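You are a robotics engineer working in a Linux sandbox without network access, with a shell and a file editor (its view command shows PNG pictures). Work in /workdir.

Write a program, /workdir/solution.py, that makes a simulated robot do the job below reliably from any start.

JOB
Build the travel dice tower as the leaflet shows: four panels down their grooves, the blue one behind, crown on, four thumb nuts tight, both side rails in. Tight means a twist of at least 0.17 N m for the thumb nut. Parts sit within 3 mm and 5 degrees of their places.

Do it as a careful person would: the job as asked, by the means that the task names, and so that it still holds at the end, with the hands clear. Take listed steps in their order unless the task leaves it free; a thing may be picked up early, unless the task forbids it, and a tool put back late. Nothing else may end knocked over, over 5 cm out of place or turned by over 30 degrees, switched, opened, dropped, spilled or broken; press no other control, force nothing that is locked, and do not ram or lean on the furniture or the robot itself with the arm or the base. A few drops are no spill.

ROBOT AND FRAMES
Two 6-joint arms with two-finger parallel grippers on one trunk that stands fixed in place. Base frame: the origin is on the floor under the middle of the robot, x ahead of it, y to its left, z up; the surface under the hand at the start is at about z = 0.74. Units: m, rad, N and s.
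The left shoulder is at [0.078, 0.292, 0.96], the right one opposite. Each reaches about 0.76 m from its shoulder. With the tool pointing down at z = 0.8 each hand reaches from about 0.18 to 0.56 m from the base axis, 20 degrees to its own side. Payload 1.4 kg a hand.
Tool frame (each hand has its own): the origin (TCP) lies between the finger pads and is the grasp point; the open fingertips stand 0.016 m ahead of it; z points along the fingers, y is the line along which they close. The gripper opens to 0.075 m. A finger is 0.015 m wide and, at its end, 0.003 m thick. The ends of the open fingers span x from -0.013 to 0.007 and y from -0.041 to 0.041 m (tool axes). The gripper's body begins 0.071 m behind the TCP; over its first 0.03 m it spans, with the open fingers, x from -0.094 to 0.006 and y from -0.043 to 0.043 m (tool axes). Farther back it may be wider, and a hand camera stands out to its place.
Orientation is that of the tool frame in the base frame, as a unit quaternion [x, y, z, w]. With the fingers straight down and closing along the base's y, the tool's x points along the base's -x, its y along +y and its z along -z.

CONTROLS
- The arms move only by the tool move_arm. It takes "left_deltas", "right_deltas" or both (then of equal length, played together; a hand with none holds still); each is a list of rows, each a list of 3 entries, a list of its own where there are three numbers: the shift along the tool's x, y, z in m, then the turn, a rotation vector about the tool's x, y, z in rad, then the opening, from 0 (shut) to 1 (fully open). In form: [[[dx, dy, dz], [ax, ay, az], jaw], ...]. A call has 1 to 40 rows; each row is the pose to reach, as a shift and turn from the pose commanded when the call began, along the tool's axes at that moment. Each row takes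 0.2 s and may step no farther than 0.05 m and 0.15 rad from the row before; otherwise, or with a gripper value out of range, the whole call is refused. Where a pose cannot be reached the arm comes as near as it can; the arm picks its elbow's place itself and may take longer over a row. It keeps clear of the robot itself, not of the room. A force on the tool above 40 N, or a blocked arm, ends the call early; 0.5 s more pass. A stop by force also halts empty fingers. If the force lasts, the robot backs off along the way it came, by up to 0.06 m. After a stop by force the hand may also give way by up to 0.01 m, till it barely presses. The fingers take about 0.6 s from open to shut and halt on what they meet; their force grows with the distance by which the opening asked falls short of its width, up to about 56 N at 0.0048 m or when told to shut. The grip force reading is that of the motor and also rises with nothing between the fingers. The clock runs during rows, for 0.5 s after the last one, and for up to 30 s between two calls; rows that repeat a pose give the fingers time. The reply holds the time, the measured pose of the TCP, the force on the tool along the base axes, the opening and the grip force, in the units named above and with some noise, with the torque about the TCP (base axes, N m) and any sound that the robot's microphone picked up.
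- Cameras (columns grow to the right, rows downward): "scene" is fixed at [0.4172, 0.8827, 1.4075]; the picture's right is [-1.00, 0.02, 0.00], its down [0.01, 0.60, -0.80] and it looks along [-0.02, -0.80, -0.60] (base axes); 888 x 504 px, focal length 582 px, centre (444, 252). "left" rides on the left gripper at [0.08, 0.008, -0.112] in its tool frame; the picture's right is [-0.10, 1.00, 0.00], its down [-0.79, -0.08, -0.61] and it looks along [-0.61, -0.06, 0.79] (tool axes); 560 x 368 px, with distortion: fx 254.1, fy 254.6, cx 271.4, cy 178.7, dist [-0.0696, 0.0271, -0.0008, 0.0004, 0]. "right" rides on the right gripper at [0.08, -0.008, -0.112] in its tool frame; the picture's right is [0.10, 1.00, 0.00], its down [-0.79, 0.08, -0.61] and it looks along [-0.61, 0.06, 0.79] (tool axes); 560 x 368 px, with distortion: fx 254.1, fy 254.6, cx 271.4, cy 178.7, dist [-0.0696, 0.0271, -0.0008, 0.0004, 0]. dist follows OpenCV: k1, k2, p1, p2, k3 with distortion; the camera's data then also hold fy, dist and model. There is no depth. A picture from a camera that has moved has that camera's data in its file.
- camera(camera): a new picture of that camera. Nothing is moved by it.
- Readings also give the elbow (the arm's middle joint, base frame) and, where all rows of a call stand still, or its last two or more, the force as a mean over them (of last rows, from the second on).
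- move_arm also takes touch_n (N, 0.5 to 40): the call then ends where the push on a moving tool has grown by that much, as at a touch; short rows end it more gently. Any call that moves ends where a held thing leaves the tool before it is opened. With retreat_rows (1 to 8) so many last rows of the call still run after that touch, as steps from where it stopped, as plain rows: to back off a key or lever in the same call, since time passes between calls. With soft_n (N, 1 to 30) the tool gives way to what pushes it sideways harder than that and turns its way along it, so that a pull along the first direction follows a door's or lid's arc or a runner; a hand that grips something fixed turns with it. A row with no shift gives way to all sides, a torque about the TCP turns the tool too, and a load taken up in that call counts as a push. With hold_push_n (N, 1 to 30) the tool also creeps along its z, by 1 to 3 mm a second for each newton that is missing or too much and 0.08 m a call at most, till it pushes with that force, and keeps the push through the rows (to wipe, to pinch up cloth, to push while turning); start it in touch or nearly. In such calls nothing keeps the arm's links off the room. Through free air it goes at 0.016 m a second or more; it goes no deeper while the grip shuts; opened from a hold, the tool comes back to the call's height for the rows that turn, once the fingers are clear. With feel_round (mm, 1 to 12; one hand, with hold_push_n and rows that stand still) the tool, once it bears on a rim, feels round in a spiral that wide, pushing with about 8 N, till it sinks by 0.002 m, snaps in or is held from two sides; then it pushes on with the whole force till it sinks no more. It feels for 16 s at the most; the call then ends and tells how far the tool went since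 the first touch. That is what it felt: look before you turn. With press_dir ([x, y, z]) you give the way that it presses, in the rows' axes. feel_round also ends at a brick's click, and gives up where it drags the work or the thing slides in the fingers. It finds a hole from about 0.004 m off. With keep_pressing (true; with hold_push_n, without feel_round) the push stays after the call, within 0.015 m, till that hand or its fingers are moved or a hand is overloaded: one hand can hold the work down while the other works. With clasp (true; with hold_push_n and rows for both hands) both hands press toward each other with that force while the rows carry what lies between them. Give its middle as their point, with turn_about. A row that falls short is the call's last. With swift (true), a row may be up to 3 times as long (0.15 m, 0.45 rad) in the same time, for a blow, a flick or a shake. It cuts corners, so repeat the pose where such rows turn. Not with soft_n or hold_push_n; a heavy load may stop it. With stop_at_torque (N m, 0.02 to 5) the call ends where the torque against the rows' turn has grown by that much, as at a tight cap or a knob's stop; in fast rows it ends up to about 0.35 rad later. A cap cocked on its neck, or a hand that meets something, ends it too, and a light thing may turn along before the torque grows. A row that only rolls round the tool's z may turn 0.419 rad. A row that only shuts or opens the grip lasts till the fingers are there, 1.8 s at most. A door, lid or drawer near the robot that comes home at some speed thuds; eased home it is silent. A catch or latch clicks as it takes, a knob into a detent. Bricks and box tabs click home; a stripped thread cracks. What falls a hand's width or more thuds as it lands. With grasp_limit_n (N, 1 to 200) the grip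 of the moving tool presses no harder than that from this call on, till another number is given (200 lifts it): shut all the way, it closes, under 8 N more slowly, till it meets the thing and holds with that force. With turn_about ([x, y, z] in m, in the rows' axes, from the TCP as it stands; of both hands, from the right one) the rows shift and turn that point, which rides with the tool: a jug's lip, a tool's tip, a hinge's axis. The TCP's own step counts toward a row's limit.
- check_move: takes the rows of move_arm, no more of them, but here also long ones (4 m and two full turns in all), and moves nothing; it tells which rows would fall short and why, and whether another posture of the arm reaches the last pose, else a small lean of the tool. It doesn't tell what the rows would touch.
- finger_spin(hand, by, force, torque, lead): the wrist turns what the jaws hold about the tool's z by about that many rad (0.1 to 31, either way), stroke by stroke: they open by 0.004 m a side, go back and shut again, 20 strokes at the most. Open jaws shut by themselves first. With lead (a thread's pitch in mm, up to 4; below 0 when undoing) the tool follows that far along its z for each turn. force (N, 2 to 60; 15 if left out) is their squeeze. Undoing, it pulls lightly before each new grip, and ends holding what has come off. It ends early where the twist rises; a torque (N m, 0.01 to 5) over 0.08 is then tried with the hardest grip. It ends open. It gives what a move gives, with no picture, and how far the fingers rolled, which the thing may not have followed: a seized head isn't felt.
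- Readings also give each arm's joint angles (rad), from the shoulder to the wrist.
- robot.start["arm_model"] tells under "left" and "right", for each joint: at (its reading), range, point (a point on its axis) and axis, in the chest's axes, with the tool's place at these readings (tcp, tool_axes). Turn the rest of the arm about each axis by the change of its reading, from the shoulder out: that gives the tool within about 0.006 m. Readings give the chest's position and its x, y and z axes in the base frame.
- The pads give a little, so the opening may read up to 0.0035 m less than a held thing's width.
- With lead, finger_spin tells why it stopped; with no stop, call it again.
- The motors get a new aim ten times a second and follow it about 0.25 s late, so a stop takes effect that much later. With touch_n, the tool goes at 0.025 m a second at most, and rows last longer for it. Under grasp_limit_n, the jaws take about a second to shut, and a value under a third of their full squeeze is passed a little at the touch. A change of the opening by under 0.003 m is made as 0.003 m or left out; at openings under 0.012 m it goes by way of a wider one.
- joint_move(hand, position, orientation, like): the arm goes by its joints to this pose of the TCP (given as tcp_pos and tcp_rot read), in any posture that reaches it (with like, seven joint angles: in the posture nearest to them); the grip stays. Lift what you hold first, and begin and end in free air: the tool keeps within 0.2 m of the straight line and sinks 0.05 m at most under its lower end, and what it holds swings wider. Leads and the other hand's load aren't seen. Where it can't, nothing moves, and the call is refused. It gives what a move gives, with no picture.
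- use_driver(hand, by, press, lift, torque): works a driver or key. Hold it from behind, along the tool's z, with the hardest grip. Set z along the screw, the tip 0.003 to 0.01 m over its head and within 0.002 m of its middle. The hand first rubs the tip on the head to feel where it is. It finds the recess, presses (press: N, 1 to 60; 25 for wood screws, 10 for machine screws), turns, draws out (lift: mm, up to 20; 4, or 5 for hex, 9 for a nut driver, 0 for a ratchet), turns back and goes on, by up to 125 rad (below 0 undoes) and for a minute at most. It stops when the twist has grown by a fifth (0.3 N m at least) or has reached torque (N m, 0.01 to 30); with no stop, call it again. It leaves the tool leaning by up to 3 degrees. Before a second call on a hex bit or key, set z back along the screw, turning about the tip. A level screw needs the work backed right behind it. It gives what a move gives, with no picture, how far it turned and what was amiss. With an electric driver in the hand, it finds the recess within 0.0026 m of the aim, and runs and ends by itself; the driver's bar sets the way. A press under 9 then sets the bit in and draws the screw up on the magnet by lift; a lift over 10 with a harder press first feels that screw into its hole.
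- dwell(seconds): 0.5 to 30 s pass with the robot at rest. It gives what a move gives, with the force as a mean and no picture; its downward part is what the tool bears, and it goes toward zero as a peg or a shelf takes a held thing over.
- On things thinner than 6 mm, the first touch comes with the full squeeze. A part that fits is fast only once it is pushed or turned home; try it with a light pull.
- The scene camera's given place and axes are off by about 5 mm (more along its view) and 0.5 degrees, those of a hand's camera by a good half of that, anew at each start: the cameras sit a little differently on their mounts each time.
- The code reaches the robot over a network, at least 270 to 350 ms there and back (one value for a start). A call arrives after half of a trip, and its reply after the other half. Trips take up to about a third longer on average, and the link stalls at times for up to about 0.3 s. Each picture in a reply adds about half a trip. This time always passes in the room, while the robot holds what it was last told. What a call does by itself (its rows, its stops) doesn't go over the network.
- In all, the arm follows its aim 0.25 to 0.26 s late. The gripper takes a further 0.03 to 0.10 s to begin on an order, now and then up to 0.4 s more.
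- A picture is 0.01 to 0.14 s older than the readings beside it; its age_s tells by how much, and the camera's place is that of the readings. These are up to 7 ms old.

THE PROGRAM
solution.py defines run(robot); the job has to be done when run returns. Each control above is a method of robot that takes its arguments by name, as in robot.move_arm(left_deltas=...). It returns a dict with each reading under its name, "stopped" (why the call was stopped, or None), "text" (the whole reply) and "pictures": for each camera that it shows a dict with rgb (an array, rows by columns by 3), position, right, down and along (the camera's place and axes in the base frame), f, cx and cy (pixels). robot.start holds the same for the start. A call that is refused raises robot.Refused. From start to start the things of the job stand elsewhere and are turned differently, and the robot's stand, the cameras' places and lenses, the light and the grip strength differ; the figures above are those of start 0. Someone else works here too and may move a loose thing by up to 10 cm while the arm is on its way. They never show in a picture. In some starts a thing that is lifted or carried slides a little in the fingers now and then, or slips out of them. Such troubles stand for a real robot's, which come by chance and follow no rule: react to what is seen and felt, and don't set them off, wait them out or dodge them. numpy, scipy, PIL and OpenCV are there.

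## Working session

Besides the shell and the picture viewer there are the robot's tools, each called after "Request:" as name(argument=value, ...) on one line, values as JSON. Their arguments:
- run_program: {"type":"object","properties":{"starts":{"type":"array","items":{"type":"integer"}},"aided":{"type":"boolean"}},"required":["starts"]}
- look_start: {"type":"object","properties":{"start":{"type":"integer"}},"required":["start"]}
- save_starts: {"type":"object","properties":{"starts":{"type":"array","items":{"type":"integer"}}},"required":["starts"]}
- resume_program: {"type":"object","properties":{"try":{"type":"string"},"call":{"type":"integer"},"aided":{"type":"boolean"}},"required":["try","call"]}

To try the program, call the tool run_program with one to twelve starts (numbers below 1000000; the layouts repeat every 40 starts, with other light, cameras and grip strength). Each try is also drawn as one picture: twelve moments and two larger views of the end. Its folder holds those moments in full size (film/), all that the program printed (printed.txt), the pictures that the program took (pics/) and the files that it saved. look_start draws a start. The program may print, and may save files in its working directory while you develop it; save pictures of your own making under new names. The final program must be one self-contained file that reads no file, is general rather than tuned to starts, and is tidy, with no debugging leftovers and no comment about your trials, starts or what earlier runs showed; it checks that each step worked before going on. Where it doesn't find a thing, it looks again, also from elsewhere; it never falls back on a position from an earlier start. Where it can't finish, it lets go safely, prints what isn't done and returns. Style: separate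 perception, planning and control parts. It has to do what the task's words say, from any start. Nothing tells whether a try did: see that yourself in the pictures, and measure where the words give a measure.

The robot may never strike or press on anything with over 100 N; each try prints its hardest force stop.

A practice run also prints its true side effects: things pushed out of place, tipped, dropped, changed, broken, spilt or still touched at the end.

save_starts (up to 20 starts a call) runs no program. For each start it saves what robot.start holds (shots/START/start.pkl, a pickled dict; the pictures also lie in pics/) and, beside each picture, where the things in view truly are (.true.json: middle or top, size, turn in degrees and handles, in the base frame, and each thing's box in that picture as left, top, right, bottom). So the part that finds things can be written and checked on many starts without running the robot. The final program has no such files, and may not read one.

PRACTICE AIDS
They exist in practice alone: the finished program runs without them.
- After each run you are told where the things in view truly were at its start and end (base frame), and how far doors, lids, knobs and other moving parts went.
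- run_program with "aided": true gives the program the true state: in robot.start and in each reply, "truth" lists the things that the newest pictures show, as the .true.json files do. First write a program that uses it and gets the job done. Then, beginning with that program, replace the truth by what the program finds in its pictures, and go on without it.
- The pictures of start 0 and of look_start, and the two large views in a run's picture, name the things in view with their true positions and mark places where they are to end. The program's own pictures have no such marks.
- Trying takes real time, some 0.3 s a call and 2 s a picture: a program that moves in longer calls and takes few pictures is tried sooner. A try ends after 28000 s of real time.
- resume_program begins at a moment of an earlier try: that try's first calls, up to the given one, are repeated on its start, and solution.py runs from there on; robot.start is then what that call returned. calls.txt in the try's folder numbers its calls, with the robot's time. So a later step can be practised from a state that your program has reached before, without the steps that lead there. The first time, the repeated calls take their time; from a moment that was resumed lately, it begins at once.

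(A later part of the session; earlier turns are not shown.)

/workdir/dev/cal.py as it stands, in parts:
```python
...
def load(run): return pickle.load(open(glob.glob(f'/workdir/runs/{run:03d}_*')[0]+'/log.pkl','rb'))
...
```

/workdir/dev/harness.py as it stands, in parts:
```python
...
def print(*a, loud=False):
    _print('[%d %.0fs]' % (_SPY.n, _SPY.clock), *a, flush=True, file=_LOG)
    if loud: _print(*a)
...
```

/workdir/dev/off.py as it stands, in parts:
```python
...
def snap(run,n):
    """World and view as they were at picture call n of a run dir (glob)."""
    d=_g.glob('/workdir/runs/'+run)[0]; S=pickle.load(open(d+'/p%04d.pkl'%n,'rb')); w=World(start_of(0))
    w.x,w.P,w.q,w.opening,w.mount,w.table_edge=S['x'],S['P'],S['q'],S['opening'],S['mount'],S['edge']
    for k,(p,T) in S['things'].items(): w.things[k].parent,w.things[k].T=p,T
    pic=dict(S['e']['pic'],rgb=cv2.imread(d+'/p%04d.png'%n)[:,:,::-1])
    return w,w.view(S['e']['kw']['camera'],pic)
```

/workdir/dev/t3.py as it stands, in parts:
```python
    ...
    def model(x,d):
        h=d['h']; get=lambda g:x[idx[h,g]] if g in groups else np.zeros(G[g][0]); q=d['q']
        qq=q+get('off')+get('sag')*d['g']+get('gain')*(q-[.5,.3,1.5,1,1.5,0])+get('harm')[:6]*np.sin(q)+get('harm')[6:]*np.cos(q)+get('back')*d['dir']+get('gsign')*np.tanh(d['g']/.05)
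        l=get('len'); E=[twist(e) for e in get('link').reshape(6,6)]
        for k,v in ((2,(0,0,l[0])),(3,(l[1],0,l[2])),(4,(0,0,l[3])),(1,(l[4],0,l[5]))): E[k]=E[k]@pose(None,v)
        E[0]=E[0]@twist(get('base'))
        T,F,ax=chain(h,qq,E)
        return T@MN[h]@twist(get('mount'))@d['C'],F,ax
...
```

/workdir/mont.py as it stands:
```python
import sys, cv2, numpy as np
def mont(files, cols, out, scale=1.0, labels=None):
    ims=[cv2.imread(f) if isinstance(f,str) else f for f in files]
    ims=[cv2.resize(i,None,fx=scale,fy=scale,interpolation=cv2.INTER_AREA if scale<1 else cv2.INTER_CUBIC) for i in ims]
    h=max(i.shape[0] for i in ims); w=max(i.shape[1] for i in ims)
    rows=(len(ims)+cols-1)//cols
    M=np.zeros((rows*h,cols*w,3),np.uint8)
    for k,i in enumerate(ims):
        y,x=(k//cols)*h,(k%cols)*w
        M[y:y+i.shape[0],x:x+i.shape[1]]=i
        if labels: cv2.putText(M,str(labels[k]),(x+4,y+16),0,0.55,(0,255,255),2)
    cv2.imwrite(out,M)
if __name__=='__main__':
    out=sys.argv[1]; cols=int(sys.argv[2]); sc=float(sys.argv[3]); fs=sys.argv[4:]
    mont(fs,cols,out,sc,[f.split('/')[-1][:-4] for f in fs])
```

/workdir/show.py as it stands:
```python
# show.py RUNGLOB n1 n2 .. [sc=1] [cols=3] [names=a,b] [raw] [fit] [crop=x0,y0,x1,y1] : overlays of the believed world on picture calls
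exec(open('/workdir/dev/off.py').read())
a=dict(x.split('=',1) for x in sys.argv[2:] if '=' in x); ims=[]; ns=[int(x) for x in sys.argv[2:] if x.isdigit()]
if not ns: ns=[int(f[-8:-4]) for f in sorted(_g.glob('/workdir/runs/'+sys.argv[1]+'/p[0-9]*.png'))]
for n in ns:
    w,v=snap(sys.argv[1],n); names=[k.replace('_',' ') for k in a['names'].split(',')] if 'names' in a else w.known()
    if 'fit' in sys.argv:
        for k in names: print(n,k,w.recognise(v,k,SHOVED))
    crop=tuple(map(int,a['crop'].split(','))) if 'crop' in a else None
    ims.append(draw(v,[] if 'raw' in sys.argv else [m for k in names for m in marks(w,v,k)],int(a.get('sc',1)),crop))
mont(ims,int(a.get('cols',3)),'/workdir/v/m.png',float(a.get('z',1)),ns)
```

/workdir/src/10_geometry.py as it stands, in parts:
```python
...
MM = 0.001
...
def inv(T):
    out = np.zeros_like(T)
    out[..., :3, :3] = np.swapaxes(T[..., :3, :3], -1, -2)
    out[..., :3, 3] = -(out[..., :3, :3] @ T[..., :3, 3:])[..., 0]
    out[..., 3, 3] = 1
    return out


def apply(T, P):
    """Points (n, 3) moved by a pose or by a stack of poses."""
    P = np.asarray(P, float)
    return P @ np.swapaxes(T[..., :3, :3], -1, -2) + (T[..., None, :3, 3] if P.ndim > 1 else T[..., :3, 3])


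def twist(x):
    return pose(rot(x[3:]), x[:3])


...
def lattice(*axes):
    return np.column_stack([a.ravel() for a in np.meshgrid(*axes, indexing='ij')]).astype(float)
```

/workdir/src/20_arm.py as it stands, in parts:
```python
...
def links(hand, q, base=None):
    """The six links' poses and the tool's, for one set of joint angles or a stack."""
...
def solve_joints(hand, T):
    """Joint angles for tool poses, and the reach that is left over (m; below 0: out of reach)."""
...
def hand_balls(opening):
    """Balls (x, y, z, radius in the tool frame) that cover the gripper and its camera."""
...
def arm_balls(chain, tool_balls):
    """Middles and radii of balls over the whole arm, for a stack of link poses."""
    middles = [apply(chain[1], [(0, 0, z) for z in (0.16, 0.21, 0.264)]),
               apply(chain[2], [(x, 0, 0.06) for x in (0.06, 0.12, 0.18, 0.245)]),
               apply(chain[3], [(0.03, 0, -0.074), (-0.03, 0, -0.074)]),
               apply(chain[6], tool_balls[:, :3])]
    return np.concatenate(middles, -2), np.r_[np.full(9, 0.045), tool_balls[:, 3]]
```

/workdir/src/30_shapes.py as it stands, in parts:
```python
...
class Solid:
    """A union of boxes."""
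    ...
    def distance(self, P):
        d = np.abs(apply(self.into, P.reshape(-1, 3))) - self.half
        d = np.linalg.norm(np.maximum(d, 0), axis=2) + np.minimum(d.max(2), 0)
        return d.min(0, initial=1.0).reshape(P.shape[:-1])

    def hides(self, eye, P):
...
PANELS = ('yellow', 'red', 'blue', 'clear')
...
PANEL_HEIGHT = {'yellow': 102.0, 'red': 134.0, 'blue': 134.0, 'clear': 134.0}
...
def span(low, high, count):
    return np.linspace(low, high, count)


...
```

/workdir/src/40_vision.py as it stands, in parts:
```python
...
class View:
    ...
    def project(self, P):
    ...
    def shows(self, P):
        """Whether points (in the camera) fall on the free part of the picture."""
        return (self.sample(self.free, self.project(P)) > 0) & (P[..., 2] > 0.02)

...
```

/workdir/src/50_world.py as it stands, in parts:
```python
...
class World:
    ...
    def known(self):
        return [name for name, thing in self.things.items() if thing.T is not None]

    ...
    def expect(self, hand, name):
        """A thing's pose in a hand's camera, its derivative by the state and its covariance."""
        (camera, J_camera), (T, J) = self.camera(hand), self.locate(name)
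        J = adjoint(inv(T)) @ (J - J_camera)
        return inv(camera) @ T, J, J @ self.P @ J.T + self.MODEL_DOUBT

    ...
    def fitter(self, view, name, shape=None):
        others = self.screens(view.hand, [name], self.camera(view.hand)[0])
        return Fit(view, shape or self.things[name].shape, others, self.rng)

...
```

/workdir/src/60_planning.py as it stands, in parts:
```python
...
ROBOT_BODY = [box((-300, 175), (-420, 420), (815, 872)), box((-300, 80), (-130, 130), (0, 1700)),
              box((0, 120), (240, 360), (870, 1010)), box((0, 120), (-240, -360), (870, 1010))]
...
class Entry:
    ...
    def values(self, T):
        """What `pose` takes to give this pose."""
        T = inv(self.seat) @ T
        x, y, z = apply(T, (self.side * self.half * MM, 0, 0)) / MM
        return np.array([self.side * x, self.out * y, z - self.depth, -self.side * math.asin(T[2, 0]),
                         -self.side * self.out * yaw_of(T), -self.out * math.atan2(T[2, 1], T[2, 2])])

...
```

```bash
cd /workdir && sed -n '/fit the blue/,$p' runs/011_start33/log.txt | cut -c1-190 | sed 's/  */ /g'; sed -n '/fit the blue/,$p' runs/011_start12/log.txt | cut -c1-190| head -12; grep -v see runs/011_start11/log.txt | head -40
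```

```text
[154 353s] ===== fit the blue panel
[156 361s] see l stand True (0.84 n197 c1.0 s5) moved 0.3 0.1 0.2s
[156 361s] see l blue False (0.43 n82 c0.1 s2) (0.42 n82 c0.1 s2) moved 0.0 0.0 0.3s
[161 371s] gripped blue 0.0041 [-0.0004 -0.0006 0.0014 0.0024 0.0002 0.0009]
[166 385s] see r frame True (0.79 n818 c1.0 s2) moved 0.0 0.0 0.4s
[166 385s] see r blue True (0.75 n143 c1.0 s12) moved 5.9 0.6 0.3s
[167 385s] see l frame True (0.63 n522 c0.8 s5) moved 0.0 0.0 0.4s
[167 385s] see l blue False (0.38 n9 c1.0 s7) (0.51 n15 c1.0 s10) moved 0.0 0.0 0.3s
[167 385s] watch [37.2836 31.3102 8.6069 0.0891 0.1667 -0.0036] doubt [0.84, 1.12]
[169 390s] see r frame True (0.78 n780 c1.0 s0) moved 0.0 0.0 0.1s
[169 390s] see r blue True (0.91 n124 c1.0 s5) moved 1.3 0.5 0.3s
[170 390s] see l frame True (0.67 n497 c0.8 s1) moved 0.0 0.0 0.1s
[170 390s] watch [31.5531 -1.2772 9.5518 0.0975 0.1651 0.006 ] doubt [0.77, 1.04]
[173 396s] see r frame True (0.79 n769 c1.0 s0) moved 0.0 0.0 0.1s
[173 396s] see r blue True (0.90 n137 c1.0 s2) moved 0.2 0.2 0.3s
[174 396s] see l frame True (0.68 n529 c0.9 s1) moved 0.0 0.0 0.1s
[174 396s] watch [30.6725 -0.3867 -4.4168 0.1038 0.1602 -0.0004] doubt [0.73, 0.99]
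[175 400s] steer [39. -2. -4. 0.1 0.16] -> [36.0383 -2.6467 -4.7524 0.1051 0.1582 -0.0022] [0.6, -1.4, 0.3]
[176 402s] steer [42. 3. -4. 0.1 0.16] -> [38.5604 1.2639 -2.4393 0.1097 0.1603 -0.0026] [-4.3, -0.5, -2.7]
[177 402s] see r frame True (0.78 n773 c1.0 s0) moved 0.0 0.0 0.1s
[177 402s] see r blue True (0.92 n132 c1.0 s2) moved 0.4 0.2 0.2s
[178 402s] see l frame True (0.71 n546 c1.0 s3) moved 0.0 0.0 0.1s
[178 402s] watch [39.0337 2.7678 -1.8081 0.1085 0.1606 -0.0035] doubt [0.72, 0.97]
[179 406s] steer [44. 0. -4. 0.1 0.1] -> [40.3205 0.0689 -2.814 0.1109 0.1004 -0.0076] [-4.8, -1.3, -1.8]
[180 408s] steer [44. 0. -4. 0.1 0. ] -> [40.1551 -0.2304 -2.4725 0.1119 0.0047 -0.0084] [-0.1, 0.7, 0.6]
[181 408s] see r frame True (0.76 n756 c1.0 s0) moved 0.0 0.0 0.4s
[181 408s] see r blue True (0.86 n121 c1.0 s7) moved 1.4 0.3 0.2s
[182 408s] see l frame True (0.70 n545 c0.9 s6) moved 0.0 0.0 0.5s
[182 408s] watch [40.6044 1.1177 -1.9487 0.1129 0.0024 -0.0049] doubt [0.71, 0.92]
[183 414s] steer [41. 0. -8. 0.02 -0. ] -> [39.584 0.5082 -6.1052 0.0306 0.0041 -0.0043] [4.9, -0.1, 0.9]
[184 414s] see r frame True (0.77 n749 c1.0 s0) moved 0.0 0.0 0.4s
[184 414s] see r blue True (0.87 n130 c1.0 s3) moved 0.7 0.1 0.1s
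[185 414s] see l frame True (0.69 n620 c0.9 s3) moved 0.0 0.0 0.1s
[185 414s] watch [40.2017 2.2832 -6.3863 0.0286 0.0052 -0.0044] doubt [0.69, 0.89]
[186 418s] steer [ 39.5 0. -20. 0. 0. ] -> [ 39.4649 0.887 -17.7349 0.007 0.0041 -0.0067] [4.7, -1.7, 1.2]
[187 418s] see r frame True (0.76 n740 c1.0 s0) moved 0.0 0.0 0.4s
[187 418s] see r blue True (0.83 n124 c1.0 s3) moved 0.6 0.1 0.1s
[188 418s] see l frame True (0.66 n618 c1.0 s4) moved 0.0 0.0 0.1s
[188 418s] watch [ 39.3804 2.1267 -18.3959 0.0066 0.0056 -0.0061] doubt [0.67, 0.87]
[189 421s] steer [ 39.5 0. -30. 0. 0. ] -> [ 38.9015 0.2878 -28.5926 0.007 0.0056 -0.0065] [1.4, 1.6, 0.2]
[190 426s] steer [ 39.5 0. -137. 0. 0. ] -> [ 35.1529 2.0723 -115.9208 0.0248 0.0047 -0.0197] [3.6, 3.2, 8.8]
[191 426s] see r frame True (0.74 n658 c1.0 s0) moved 0.0 0.0 0.4s
[191 426s] see r blue True (0.47 n29 c0.8 s1) (0.62 n28 c1.0 s5) moved 1.7 0.2 0.3s
[192 426s] see l frame True (0.63 n712 c0.9 s1) moved 0.0 0.0 0.4s
[192 426s] watch [ 36.9463 4.1572 -115.8282 0.027 0.007 -0.02 ] doubt [0.6, 0.75]
[195 432s] see r frame True (0.76 n691 c1.0 s2) moved 0.0 0.0 0.4s
[195 432s] see r blue False (0.34 n58 c0.6 s1) (0.32 n56 c0.6 s1) moved 0.0 0.0 0.2s
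[196 432s] see l frame True (0.69 n828 c0.9 s1) moved 0.0 0.0 0.5s
[196 432s] see l blue False (0.41 n105 c0.8 s3) (0.42 n105 c0.8 s3) moved 0.0 0.0 0.3s
[196 432s] watch [ 36.9463 4.1572 -115.8282 0.027 0.007 -0.02 ] doubt [2.42, 2.42]
[196 432s] ===== fit the clear panel
[198 443s] see l stand True (0.87 n130 c1.0 s1) moved 0.0 0.0 0.4s
[198 443s] see l clear True (0.64 n141 c1.0 s2) moved 0.3 0.4 0.1s
[203 454s] gripped clear 0.0043 [-0.0004 -0.0003 0.0003 -0.0014 0.002 -0.0008]
[205 456s] see l clear True (0.68 n122 c1.0 s1) moved 0.5 0.1 0.2s
[208 465s] see r frame True (0.75 n975 c0.9 s4) moved 0.1 0.0 0.5s
[208 465s] see r clear True (0.78 n202 c1.0 s1) moved 0.9 0.1 0.1s
[209 465s] see l frame True (0.68 n358 c1.0 s4) moved 0.0 0.0 0.3s
[209 465s] see l clear True (0.66 n121 c1.0 s0) moved 0.1 0.0 0.1s
[209 465s] watch [26.1677 25.8952 10.7408 0.1111 0.1618 -0.0026] doubt [0.59, 0.55]
[211 470s] see r frame True (0.78 n986 c1.0 s1) moved 0.0 0.0 0.1s
[211 470s] see r clear True (0.77 n205 c1.0 s2) moved 0.6 0.1 0.2s
[212 470s] see l frame True (0.62 n290 c1.0 s2) moved 0.0 0.0 0.3s
[212 470s] see l clear True (0.73 n121 c1.0 s2) moved 0.1 0.0 0.1s
[212 470s] watch [29.8688 -0.913 6.0961 0.1022 0.1585 0.0001] doubt [0.46, 0.43]
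[217 481s] see r frame True (0.76 n985 c1.0 s1) moved 0.0 0.0 0.1s
[217 481s] see r clear True (0.81 n201 c1.0 s2) moved 0.7 0.1 0.2s
[218 481s] see l frame True (0.65 n276 c1.0 s5) moved 0.0 0.0 0.3s
[218 481s] see l clear True (0.73 n121 c1.0 s1) moved 0.1 0.0 0.0s
[218 481s] watch [29.2942 -1.4202 -3.9191 0.1031 0.1582 -0.0003] doubt [0.41, 0.39]
[219 485s] steer [39. -2. -4. 0.1 0.16] -> [35.4718 -0.6464 -5.229 0.1082 0.1633 -0.0005] [2.4, -0.1, 2.7]
[220 487s] steer [42. 3. -4. 0.1 0.16] -> [40.0867 0.1744 -5.1309 0.1029 0.1639 0.0056] [0.5, 0.4, 1.0]
[221 487s] see r frame True (0.75 n983 c1.0 s1) moved 0.0 0.0 0.1s
[221 487s] see r clear True (0.74 n188 c1.0 s1) moved 0.2 0.1 0.2s
[222 487s] see l frame True (0.61 n298 c1.0 s2) moved 0.0 0.0 0.3s
[222 487s] see l clear True (0.75 n121 c1.0 s1) moved 0.0 0.0 0.0s
[222 487s] watch [38.349 -0.1613 -5.7008 0.1042 0.1623 0.0061] doubt [0.37, 0.37]
[223 492s] steer [44. 0. -4. 0.1 0.1] -> [39.6288 -0.575 -6.2518 0.1101 0.1143 0.0077] [-2.4, 1.4, -2.3]
[224 494s] steer [44. 0. -4. 0.1 0. ] -> [40.1415 -0.1906 -5.3899 0.1137 0.0096 0.0038] [1.7, -1.9, 0.0]
[225 494s] see r frame True (0.78 n984 c1.0 s1) moved 0.0 0.0 0.1s
[225 494s] see r clear True (0.83 n183 c1.0 s1) moved 0.6 0.1 0.2s
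[226 494s] see l frame True (0.66 n288 c1.0 s2) moved 0.0 0.0 0.3s
[226 494s] see l clear True (0.65 n121 c1.0 s1) moved 0.0 0.0 0.0s
[226 494s] watch [38.245 0.0867 -5.7538 0.1147 0.0087 0.0017] doubt [0.37, 0.39]
[227 499s] steer [41. 0. -8. 0.02 -0. ] -> [40.2366 -0.1849 -9.464 0.0235 0.0055 0.0015] [3.6, -0.7, 1.7]
[228 499s] see r frame True (0.78 n982 c1.0 s1) moved 0.0 0.0 0.1s
[228 499s] see r clear True (0.84 n174 c1.0 s1) moved 0.6 0.1 0.2s
[229 499s] see l frame True (0.67 n225 c1.0 s2) moved 0.0 0.0 0.3s
[229 499s] see l clear True (0.57 n121 c1.0 s1) moved 0.0 0.0 0.0s
[229 499s] watch [ 39.3368 0.0249 -10.5011 0.0229 0.0019 0.0014] doubt [0.39, 0.39]
[230 503s] steer [ 39.5 0. -20. 0. 0. ] -> [ 39.6638 -0.677 -20.9254 0.0066 0.0075 0.0043] [0.5, -1.1, 0.3]
[231 503s] see r frame True (0.75 n985 c1.0 s0) moved 0.0 0.0 0.1s
[231 503s] see r clear True (0.82 n157 c1.0 s1) moved 0.4 0.1 0.2s
[232 503s] see l frame True (0.66 n254 c1.0 s2) moved 0.0 0.0 0.3s
[232 503s] see l clear True (0.54 n112 c1.0 s0) moved 0.0 0.0 0.0s
[232 503s] watch [ 38.5153 -0.6538 -21.3242 0.0066 0.0067 0.0027] doubt [0.38, 0.38]
[233 507s] steer [ 39.5 0. -30. 0. 0. ] -> [ 39.9835 -0.7842 -30.8167 0.0057 0.0071 0.0013] [1.3, -1.1, 0.2]
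[234 512s] steer [ 39.5 0. -137. 0. 0. ] -> [ 40.3358 -1.2755 -134.8394 -0.0011 0.0044 0.0091] [0.3, 0.0, 0.8]
[235 512s] see r frame True (0.76 n862 c1.0 s1) moved 0.0 0.0 0.1s
[235 512s] see r clear True (0.71 n28 c1.0 s1) moved 0.8 0.2 0.2s
[236 512s] see l frame True (0.73 n225 c1.0 s6) moved 0.0 0.0 0.3s
[236 512s] watch [ 38.0066 -0.7507 -135.1444 0.0027 0.0075 0.0074] doubt [0.43, 0.41]
[239 517s] see r frame True (0.75 n962 c1.0 s0) moved 0.0 0.0 0.1s
[239 517s] see r clear True (0.77 n66 c1.0 s1) moved 0.6 0.6 0.2s
[240 517s] see l frame True (0.74 n359 c1.0 s4) moved 0.0 0.0 0.4s
[240 517s] see l clear True (0.75 n51 c1.0 s10) moved 2.1 1.7 0.1s
[240 517s] watch [ 40.5353 0.4676 -134.4976 -0.0159 -0.014 -0.0057] doubt [1.43, 1.51]
[240 517s] ALL DONE
[136 307s] ===== fit the blue panel
[137 314s] Traceback (most recent call last):
  File "solution.py", line 1864, in run
    else: step()
          ~~~~^^
  File "solution.py", line 1778, in <lambda>
    + [(f'fit the {name} panel', lambda name=name: self.fit_panel(name)) for name in PANELS])
                                                   ~~~~~~~~~~~~~~^^^^^^
  File "solution.py", line 1738, in fit_panel
    way = self.fetch(hand, name, PANEL_SEAT[name])
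  File "solution.py", line 1719, in fetch
    self.take(hand, name, plan[0])
[0 0s] ===== learn the cameras
[0 0s] ===== find the kit
[1 0s]   scan tray 0.81 0.59 0.56 0.54
[5 10s]   scan stand 0.52 0.51
[7 16s]   scan stand 0.56 0.56
[12 31s]   scan frame 0.78 0.33
[19 52s]   scan crown 0.96
[19 52s]   scan nut 1 0.75 0.67 0.64
[19 52s]   scan rail 1 0.54 0.53 0.51 0.47 0.47 0.42 0.40 0.33
[21 66s]   scan crown 0.52 0.42 0.36 0.33
[21 66s]   scan nut 4 0.71 0.70 0.64 0.57 0.51 0.50
[21 66s]   scan rail 1 0.87 0.87 0.84 0.59 0.57 0.57 0.33
[23 75s]   scan crown 0.76 0.76 0.76 0.76
[25 82s]   scan crown 0.95 0.55
[27 91s]   scan crown 
[29 98s]   scan crown 0.65 0.63
[31 104s]   scan crown 0.89 0.89 0.89
[33 109s]   scan crown 0.92
[33 109s] Traceback (most recent call last):
  File "solution.py", line 1864, in run
    else: step()
          ~~~~^^
  File "solution.py", line 1592, in survey
    self.find_parts()
    ~~~~~~~~~~~~~~~^^
  File "solution.py", line 1614, in find_parts
    raise Trouble('not all parts were found in the tray')
<run_path>.Trouble: not all parts were found in the tray
```

```bash
cd /workdir && python - <<'E'
exec(open('/workdir/dev/off.py').read())
L=pickle.load(open('runs/011_start12/calls.pkl','rb'))
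for e in L[-3:]:
    r=e['r']; print(e['n'],e['f'],[len(v) for v in e['kw'].values()],r.get('stopped'),[ (k,r[k]) for k in ('left_tcp_pos','left_joint angles','right_tcp_pos','right_joint angles','left_force') if k in r])
e=L[-1]; A=e['aim']['left']
for row in e['kw']['left_deltas']:
    T=A@twist(np.r_[row[0],row[1]]); print(T[:3,3],solve_joints('left',T))
E
python show.py 011_start33 191 192 195 196 cols=2 sc=2 z=0.8
```

```text
135 camera [5] None []
136 camera [4] None []
137 move_arm [18] None [('left_tcp_pos', [0.4647, 0.2921, 0.9789]), ('left_joint angles', [0.07, 0.449, 0.0, 1.264, 1.328, 1.946, 1.428]), ('right_tcp_pos', [0.3524, -0.0393, 1.0039]), ('right_joint angles', [0.497, 0.333, 0.0, 1.421, 1.285, 0.766, -1.578]), ('left_force', [-1.1, 0.0, -1.3])]
[0.297 0.056 0.968] (array([0.844, 0.096, 1.769, 0.985, 1.859, 0.858]), np.float64(0.08268907980415056))
[0.302 0.064 0.991] (array([0.812, 0.096, 1.677, 1.089, 1.853, 0.88 ]), np.float64(0.06712381664951503))
[0.31  0.076 0.992] (array([0.763, 0.094, 1.674, 1.105, 1.844, 0.92 ]), np.float64(0.06463023365983075))
[0.317 0.086 0.992] (array([0.723, 0.093, 1.672, 1.118, 1.837, 0.952]), np.float64(0.06263049688051649))
[0.322 0.095 0.993] (array([0.687, 0.091, 1.67 , 1.13 , 1.831, 0.98 ]), np.float64(0.060837390118844634))
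[0.327 0.104 0.993] (array([0.651, 0.09 , 1.668, 1.143, 1.825, 1.009]), np.float64(0.05901386544818756))
[0.332 0.114 0.994] (array([0.61 , 0.088, 1.666, 1.157, 1.818, 1.043]), np.float64(0.056912625892305155))
[0.332 0.114 0.994] (array([0.61 , 0.088, 1.666, 1.157, 1.818, 1.043]), np.float64(0.05691262589230532))
[0.351 0.128 0.989] (array([0.549, 0.129, 1.641, 1.156, 1.832, 1.087]), np.float64(0.057054778508591926))
[0.372 0.145 0.982] (array([0.482, 0.175, 1.613, 1.155, 1.848, 1.136]), np.float64(0.057214543429982334))
[0.391 0.164 0.975] (array([0.414, 0.221, 1.586, 1.154, 1.865, 1.185]), np.float64(0.05737471490922938))
[0.41  0.186 0.967] (array([0.346, 0.267, 1.558, 1.152, 1.881, 1.235]), np.float64(0.05753532012090214))
[0.426 0.209 0.959] (array([0.278, 0.313, 1.53 , 1.151, 1.897, 1.284]), np.float64(0.05769638794534066))
[0.441 0.235 0.95 ] (array([0.209, 0.36 , 1.502, 1.15 , 1.914, 1.334]), np.float64(0.05785794009476264))
[0.454 0.262 0.941] (array([0.141, 0.406, 1.474, 1.149, 1.93 , 1.384]), np.float64(0.05802001320496139))
[0.465 0.291 0.931] (array([0.072, 0.453, 1.445, 1.148, 1.947, 1.434]), np.float64(0.05818249352745653))
[0.465 0.291 0.931] (array([0.072, 0.453, 1.445, 1.148, 1.947, 1.434]), np.float64(0.0581824935274567))
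[0.465 0.291 0.931] (array([0.072, 0.453, 1.445, 1.148, 1.947, 1.434]), np.float64(0.058182493527456365))
```

View /workdir/v/m.png

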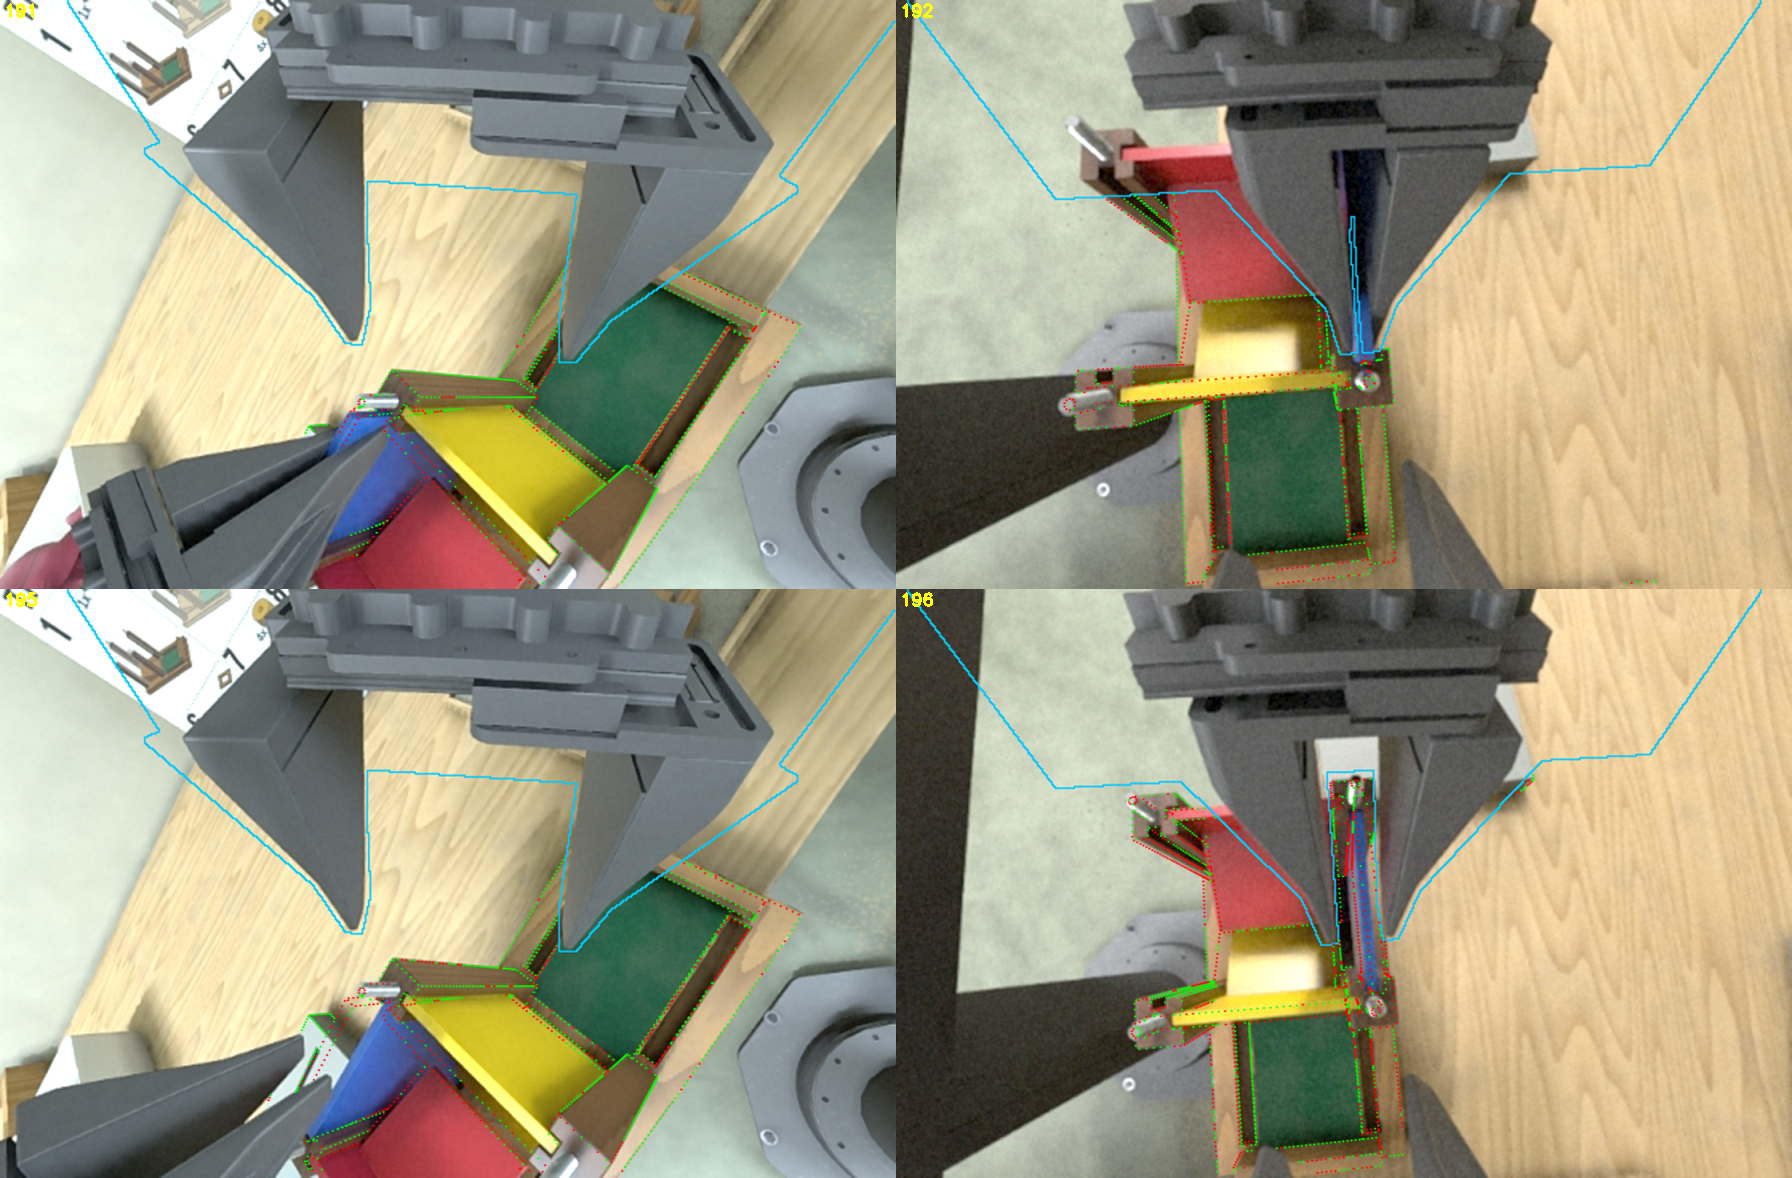

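```bash
cd /workdir && tail -4 runs/011_start12/calls.txt | cut -c1-400; python - <<'E'
exec(open('/workdir/dev/off.py').read())
L=pickle.load(open('runs/011_start12/calls.pkl','rb'))
print(L[-1]['r'])
for e in L[-9:]:
    if e['f']=='move_arm':
        h=list(e['kw'])[0].split('_')[0]; A=e['aim'][h]; row=e['kw'][h+'_deltas'][-1]; T=A@twist(np.r_[row[0],row[1]]); print(e['n'],h,e['r']['clock'],len(e['kw'][h+'_deltas']),T[:3,3],e['r'][h+'_tcp_pos'])
E
```

```text
134 306.8 s move_arm
135 307.2 s camera
136 308.4 s camera
137 314.0 s move_arm
{'stopped': None, 'clock': 314.0, 'left_tcp_pos': [0.4647, 0.2921, 0.9789], 'left_tcp_rot': [-0.623, 0.758, 0.102, 0.164], 'left_force': [-1.1, 0.0, -1.3], 'left_mean force': [-1.4, 0.32, -1.06], 'left_ft_torque': [-0.01, -0.02, 0.02], 'left_grip_width': 0.075, 'left_grip_force': 0.0, 'left_joint angles': [0.07, 0.449, 0.0, 1.264, 1.328, 1.946, 1.428], 'left_elbow': [0.1939, 0.2911, 1.1978], 'right_tcp_pos': [0.3524, -0.0393, 1.0039], 'right_tcp_rot': [0.802, -0.45, -0.311, -0.242], 'right_force': [1.5, 0.0, -0.9], 'right_mean force': [-0.66, -0.35, -0.62], 'right_ft_torque': [0.0, 0.0, 0.0], 'right_grip_width': 0.0748, 'right_grip_force': 0.1, 'right_joint angles': [0.497, 0.333, 0.0, 1.421, 1.285, 0.766, -1.578], 'right_elbow': [0.1531, -0.2488, 1.2089], "left joints allow a turn about the tool's z of": [3.665, -0.524], 'chest position': [0.0, -0.0001, 0.9599], 'chest axes': [[1.0, 0.0, 0.0], [0.0, 1.0, 0.0], [0.0, 0.0, 1.0]], 'truth': [{'name': 'tower frame', 'centre': [0.31, -0.036, 0.827], 'size': [0.24, 0.136, 0.174], 'yaw': -90.0, 'tilt': 0, 'foot_top_z': [0.74, 0.914]}, {'name': 'short yellow panel', 'centre': [0.31, -0.002, 0.841], 'size': [0.079, 0.053, 0.102], 'yaw': -180.0, 'tilt': 0, 'foot_top_z': [0.79, 0.892]}, {'name':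 'clear panel', 'centre': [0.36, 0.21, 0.815], 'size': [0.079, 0.005, 0.134], 'yaw': -101.0, 'tilt': 0, 'foot_top_z': [0.748, 0.882]}, {'name': 'blue panel', 'centre': [0.466, 0.308, 0.815], 'size': [0.079, 0.005, 0.134], 'yaw': -101.0, 'tilt': 0, 'foot_top_z': [0.748, 0.882]}, {'name': 'tall red panel', 'centre': [0.309, 0.04, 0.825], 'size': [0.079, 0.053, 0.134], 'yaw': 0.0, 'tilt': 0, 'foot_top_z': [0.758, 0.892]}, {'name': 'square crown', 'centre': [0.453, -0.272, 0.752], 'size': [0.118, 0.118, 0.012], 'yaw': -88.0, 'tilt': 0, 'foot_top_z': [0.746, 0.758]}, {'name': 'side rail', 'centre': [0.365, -0.39, 0.761], 'size': [0.096, 0.01, 0.03], 'yaw': -88.0, 'tilt': 0, 'foot_top_z': [0.746, 0.776]}, {'name': 'side rail', 'centre': [0.36, -0.265, 0.761], 'size': [0.096, 0.01, 0.03], 'yaw': -88.0, 'tilt': 0, 'foot_top_z': [0.746, 0.776]}, {'name': 'thumb nut', 'centre': [0.495, -0.37, 0.753], 'size': [0.024, 0.024, 0.015], 'yaw': -88.0, 'tilt': 0, 'foot_top_z': [0.746, 0.761]}, {'name': 'thumb nut', 'centre': [0.497, -0.426, 0.753], 'size': [0.024, 0.024, 0.015], 'yaw': -88.0, 'tilt': 0, 'foot_top_z': [0.746, 0.761]}, {'name': 'thumb nut', 'centre': [0.437, -0.372, 0.753], 'size': [0.024, 0.024, 0.015], 'yaw': -88.0, 'tilt': 0, 'foot_top_z': [0.746, 0.761]}, {'name': 'thumb nut', 'centre': [0.439, -0.428, 0.753], 'size': [0.024, 0.024, 0.015], 'yaw': -88.0, 'tilt': 0, 'foot_top_z': [0.746, 0.761]}, {'name': 'panel stand', 'centre': [0.401, 0.261, 0.753], 'size': [0.23, 0.17, 0.026], 'yaw': -101.0, 'tilt': 0, 'foot_top_z': [0.74, 0.766]}, {'name': 'red t-shirt', 'centre': [0.644, 0.526, 0.79], 'corners': [[0.542, 0.431, 0.759], [0.739, 0.446, 0.748], [0.762, 0.572, 0.754], [0.559, 0.613, 0.814]], 'top_z': 0.885, 'own_corners': [[0.601, 0.428, 0.746], [0.619, 0.46, 0.745], [0.684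, 0.43, 0.774], [0.669, 0.43, 0.748]], 'lies_open': 0.12, 'neck': [0.666, 0.584, 0.823]}, {'name': 'washing basket', 'centre': [0.65, 0.53, 0.782], 'size': [0.3, 0.23, 0.085], 'yaw': 180.0, 'tilt': 0, 'foot_top_z': [0.74, 0.825]}, {'name': 'fittings tray', 'centre': [0.432, -0.325, 0.746], 'size': [0.28, 0.215, 0.013], 'yaw': -88.0, 'tilt': 0, 'foot_top_z': [0.74, 0.753]}]}
129 left 297.5 4 [0.31  0.051 0.999] [0.3076, 0.0529, 0.9993]
130 left 301.0 20 [0.31  0.049 0.892] [0.3061, 0.0542, 0.9504]
133 left 304.8 2 [0.31  0.049 0.892] [0.3111, 0.0491, 0.9455]
134 left 306.8 5 [0.292 0.048 0.945] [0.2923, 0.0502, 0.9892]
137 left 314.0 18 [0.465 0.291 0.931] [0.4647, 0.2921, 0.9789]
```

View /workdir/runs/011_start12/film.png

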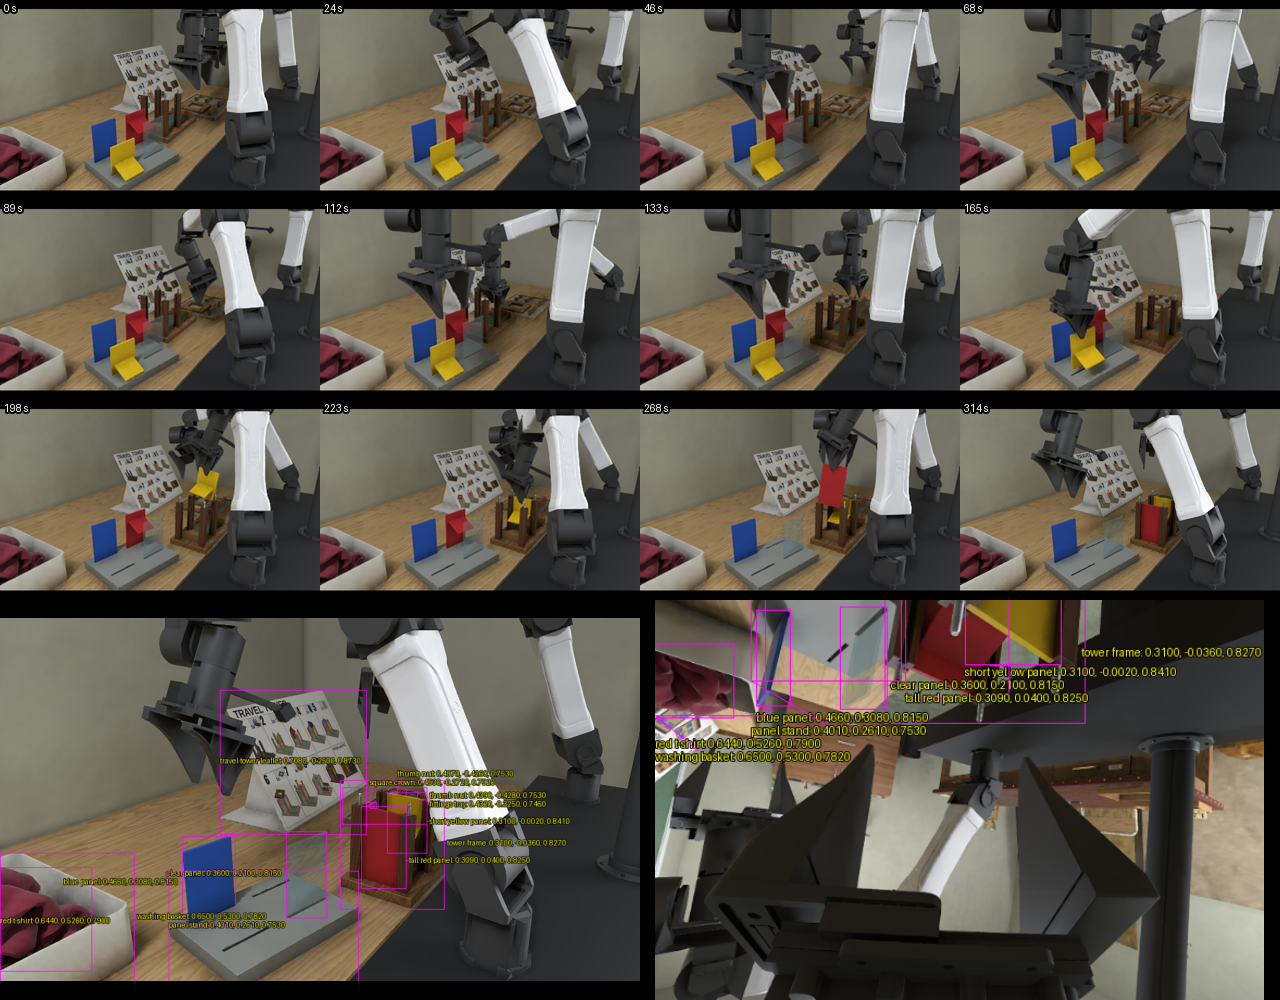

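```bash
cd /workdir && python - <<'E'
exec(open('/workdir/dev/off.py').read())
L=pickle.load(open('runs/011_start12/calls.pkl','rb'))
e=[x for x in L if x['n']==130][0]; r=e['r']; print({k:v for k,v in r.items() if k!='truth'})
qr=np.delete(r['right_joint angles'],2)
A=e['aim']['left']
Q,ro=arm_balls(links('right',qr),hand_balls(.075))
for row in e['kw']['left_deltas'][::2]:
    T=A@twist(np.r_[row[0],row[1]]); q=solve_joints('left',T)[0]; P,ra=arm_balls(links('left',q),hand_balls(.005))
    d=np.linalg.norm(P[:,None]-Q,axis=2)-ra[:,None]-ro; i,j=np.unravel_index(d.argmin(),d.shape)
    print(T[:3,3],'%.4f'%d.min(),i,j,P[i],ra[i],Q[j],ro[j],'body',(Solid(ROBOT_BODY).distance(P)-ra).min(), (Solid(ROBOT_BODY).distance(P)-ra).argmin(),q)
E
sed -n '/fit the red/,$p' runs/011_start12/log.txt | grep -v see | cut -c1-200 | head -30
```

```text
{'stopped': None, 'clock': 301.0, 'left_tcp_pos': [0.3061, 0.0542, 0.9504], 'left_tcp_rot': [-0.003, 0.978, -0.015, 0.209], 'left_force': [-1.5, 1.2, 4.9], 'left_ft_torque': [-0.26, 0.16, 0.03], 'left_grip_width': 0.0041, 'left_grip_force': 56.2, 'left_joint angles': [0.834, 0.12, 0.0, 1.815, 0.892, 1.859, 0.794], 'left_elbow': [0.095, 0.262, 1.222], 'left hand out of reach, approached as far as the arm can': 'row 13 (row 13: the arm would meet the other arm; short by 0.007 m and 0.0 rad)', 'right_tcp_pos': [0.3524, -0.0393, 1.0038], 'right_tcp_rot': [0.801, -0.45, -0.312, -0.242], 'right_force': [0.4, 0.1, 0.3], 'right_ft_torque': [-0.02, 0.04, -0.01], 'right_grip_width': 0.0748, 'right_grip_force': 0.0, 'right_joint angles': [0.497, 0.333, 0.0, 1.421, 1.285, 0.766, -1.576], 'right_elbow': [0.1531, -0.2488, 1.2089], "left joints allow a turn about the tool's z of": [0.0, -1.222], 'chest position': [-0.0001, 0.0, 0.9599], 'chest axes': [[1.0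, 0.0, 0.0001], [0.0, 1.0, -0.0001], [-0.0001, 0.0001, 1.0]]}
[0.31  0.051 0.999] 0.0355 21 21 [0.342 0.028 1.113] 0.021 [ 0.371 -0.044  1.123] 0.021 body 0.056064239059403914 3 [0.83  0.131 1.612 1.082 1.854 0.788]
[0.31  0.051 0.988] 0.0376 21 21 [0.342 0.028 1.102] 0.021 [ 0.371 -0.044  1.123] 0.021 body 0.05575340403373506 3 [0.831 0.13  1.658 1.037 1.854 0.788]
[0.31  0.051 0.976] 0.0388 21 18 [0.342 0.027 1.09 ] 0.021 [ 0.392 -0.025  1.082] 0.013000000000000001 body 0.055431705254609207 3 [0.831 0.13  1.702 0.992 1.854 0.789]
[0.31  0.05  0.965] 0.0382 21 18 [0.342 0.027 1.079] 0.021 [ 0.392 -0.025  1.082] 0.013000000000000001 body 0.05512128603497046 3 [0.832 0.133 1.744 0.948 1.854 0.789]
[0.31  0.05  0.954] 0.0370 7 36 [0.301 0.035 1.133] 0.045 [ 0.347 -0.056  1.121] 0.021 body 0.05484749730983317 3 [0.832 0.137 1.784 0.904 1.854 0.79 ]
[0.31  0.05  0.943] 0.0361 7 36 [0.301 0.035 1.122] 0.045 [ 0.347 -0.056  1.121] 0.021 body 0.05463890022200052 3 [0.833 0.144 1.821 0.86  1.854 0.79 ]
[0.31  0.05  0.931] 0.0364 7 36 [0.301 0.035 1.11 ] 0.045 [ 0.347 -0.056  1.121] 0.021 body 0.0545271388219095 3 [0.833 0.152 1.857 0.816 1.854 0.791]
[0.31  0.049 0.92 ] 0.0348 21 12 [0.342 0.026 1.034] 0.021 [ 0.383 -0.013  1.013] 0.004 body 0.054546626135870885 3 [0.834 0.162 1.892 0.772 1.854 0.791]
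[0.31  0.049 0.909] 0.0308 21 10 [0.342 0.026 1.023] 0.021 [ 0.381 -0.009  1.005] 0.003 body 0.05473398955084312 3 [0.834 0.174 1.924 0.728 1.854 0.792]
[0.31  0.049 0.897] 0.0281 21 10 [0.342 0.026 1.011] 0.021 [ 0.381 -0.009  1.005] 0.003 body 0.05512723284960881 3 [0.835 0.187 1.955 0.684 1.855 0.792]
[94 228s] ===== fit the red panel
[100 244s] gripped red 0.004 [ 0.      0.0006  0.0004  0.003  -0.0046 -0.0026]
[106 257s] watch [32.5467 26.544   9.6867  0.1011  0.1583  0.0313] doubt [0.66, 0.71]
[109 261s] watch [32.681  -1.3045  8.1649  0.0956  0.1635  0.0046] doubt [0.51, 0.55]
[114 271s] watch [31.9532 -0.3953 -4.0592  0.1075  0.1576 -0.0023] doubt [0.44, 0.49]
[115 275s] steer [39.   -2.   -4.    0.1   0.16] -> [35.8746 -3.7477 -3.9272  0.1056  0.1684  0.0017] [0.2, -1.2, -0.8]
[116 277s] steer [42.    3.   -4.    0.1   0.16] -> [35.9428 -2.2502 -3.3301  0.1135  0.1708  0.0129] [0.6, -1.5, -0.7]
[118 277s] watch [36.7461 -2.0047 -2.3752  0.1121  0.174   0.015 ] doubt [0.4, 0.44]
[119 282s] steer [44.   0.  -4.   0.1  0.1] -> [36.7859 -0.2227 -3.1364  0.1181  0.1134  0.0033] [1.7, -1.5, 0.5]
[120 284s] steer [44.   0.  -4.   0.1  0. ] -> [40.4358  0.7699 -3.0659  0.1086  0.0054 -0.005 ] [0.9, -0.8, 1.2]
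[122 284s] watch [41.6841  0.8468 -2.8023  0.1081  0.0072 -0.0066] doubt [0.37, 0.41]
[123 289s] steer [41.    0.   -8.    0.02 -0.  ] -> [39.683   1.3679 -6.1809  0.0251  0.0045 -0.0028] [0.2, -1.5, 0.7]
[125 289s] watch [40.9648  1.1141 -5.7492  0.0229  0.0059 -0.0044] doubt [0.35, 0.38]
[126 294s] steer [ 39.5   0.  -20.    0.    0. ] -> [ 40.3613   1.5307 -17.3323   0.0055   0.005   -0.0064] [0.9, -1.3, 1.7]
[128 294s] watch [ 40.7866   1.952  -16.805    0.0039   0.0047  -0.0067] doubt [0.32, 0.36]
[129 298s] steer [ 39.5   0.  -30.    0.    0. ] -> [ 40.0523   1.8856 -27.3256   0.0028   0.0064  -0.0085] [0.7, -0.8, 2.4]
[130 301s] steer [  39.5    0.  -137.     0.     0. ] -> [ 40.571    2.979  -76.5927   0.0074   0.0086   0.0018] [-1.5, 1.2, 4.9]
[132 301s] watch [ 40.6484   3.6337 -75.4713   0.0082   0.0128   0.0017] doubt [0.37, 0.39]
[136 307s] watch [ 40.6484   3.6337 -75.4713   0.0082   0.0128   0.0017] doubt [2.46, 2.46]
[136 307s] ===== fit the blue panel
[137 314s] Traceback (most recent call last):
  File "solution.py", line 1864, in run
    else: step()
          ~~~~^^
  File "solution.py", line 1778, in <lambda>
    + [(f'fit the {name} panel', lambda name=name: self.fit_panel(name)) for name in PANELS])
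                                                   ~~~~~~~~~~~~~~^^^^^^
  File "solution.py", line 1738, in fit_panel
    way = self.fetch(hand, name, PANEL_SEAT[name])
  File "solution.py", line 1719, in fetch
```

```bash
cd /workdir
cat > /tmp/a.py <<'E'
exec(open('/workdir/dev/off.py').read())
for run in ('011_start0','011_start33','011_start12','011_start11'):
  fs=sorted(_g.glob('/workdir/runs/'+run+'/p[0-9]*.png')); acc={}
  for f in fs[3::2]:
    n=int(f[-8:-4]); w,v=snap(run,n)
    logs=np.log(cv2.GaussianBlur(v.rgb,(0,0),.8)+.02)-v.white
    for k in PANELS[:3]:
        if k not in w.known(): continue
        C=w.expect(v.hand,k)[0]; P=apply(C,lattice(span(-28,28,5),[0],span(35,PANEL_HEIGHT[k]-10,5))*MM)
        if abs(inv(C)[1,3])<.04: continue
        P=P[v.shows(P)]; P=P[~w.fitter(v,k).others.hides(np.zeros(3),P)] if len(P) else P
        if len(P)>4:
            uv=np.rint(v.project(P)).astype(int); r,g,b=np.median(logs[uv[:,1],uv[:,0]],0); acc.setdefault((k,v.hand),[]).append((r-g,b-g))
  for k,a in sorted(acc.items()): print(run,k,len(a),'r-g',np.percentile(np.array(a)[:,0],[0,15,50,100]),'b-g',np.percentile(np.array(a)[:,1],[0,15,50,85,100]))
E
python /tmp/a.py;  python show.py 011_start0 91 97 112 113 cols=2 sc=2 z=0.7 names=red
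```

```text
011_start0 ('blue', 'left') 3 r-g [-0.444 -0.392 -0.272 -0.041] b-g [0.076 0.229 0.586 0.663 0.696]
011_start0 ('blue', 'right') 26 r-g [-0.694 -0.639 -0.485  0.025] b-g [0.608 0.66  0.777 0.806 0.839]
011_start0 ('red', 'left') 1 r-g [0.333 0.333 0.333 0.333] b-g [0.103 0.103 0.103 0.103 0.103]
011_start0 ('red', 'right') 31 r-g [0.224 0.537 1.236 1.501] b-g [-0.297 -0.027  0.062  0.201  0.237]
011_start0 ('yellow', 'left') 1 r-g [0.157 0.157 0.157 0.157] b-g [-1.218 -1.218 -1.218 -1.218 -1.218]
011_start0 ('yellow', 'right') 36 r-g [0.195 0.202 0.233 0.249] b-g [-2.118 -1.991 -1.71  -1.376 -1.136]
011_start33 ('blue', 'left') 3 r-g [-0.409 -0.399 -0.377 -0.143] b-g [0.537 0.569 0.644 0.656 0.661]
011_start33 ('blue', 'right') 24 r-g [-0.781 -0.687 -0.485 -0.182] b-g [0.508 0.678 0.697 0.758 0.773]
011_start33 ('red', 'left') 3 r-g [0.862 0.944 1.134 1.325] b-g [0.043 0.054 0.079 0.116 0.132]
011_start33 ('red', 'right') 34 r-g [0.298 0.922 1.141 1.445] b-g [-0.065 -0.038  0.038  0.166  0.219]
011_start33 ('yellow', 'left') 3 r-g [0.19  0.192 0.197 0.242] b-g [-1.622 -1.603 -1.557 -1.363 -1.28 ]
011_start33 ('yellow', 'right') 37 r-g [0.202 0.219 0.225 0.246] b-g [-2.156 -1.939 -1.743 -1.347 -0.874]
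011_start12 ('blue', 'left') 3 r-g [-0.559 -0.528 -0.456 -0.375] b-g [0.661 0.668 0.685 0.693 0.696]
011_start12 ('blue', 'right') 18 r-g [-0.118 -0.088 -0.053  0.054] b-g [-0.002  0.266  0.287  0.325  0.365]
011_start12 ('red', 'left') 2 r-g [0.761 0.856 1.078 1.394] b-g [0.06  0.061 0.064 0.066 0.067]
011_start12 ('red', 'right') 18 r-g [0.428 0.532 0.751 1.289] b-g [-0.046 -0.038  0.006  0.135  0.161]
011_start12 ('yellow', 'left') 3 r-g [0.198 0.202 0.211 0.215] b-g [-1.824 -1.791 -1.714 -1.486 -1.388]
011_start12 ('yellow', 'right') 18 r-g [0.118 0.137 0.178 0.19 ] b-g [-1.539 -1.518 -1.455 -0.602 -0.464]
011_start11 ('yellow', 'left') 1 r-g [0.114 0.114 0.114 0.114] b-g [-0.395 -0.395 -0.395 -0.395 -0.395]
```

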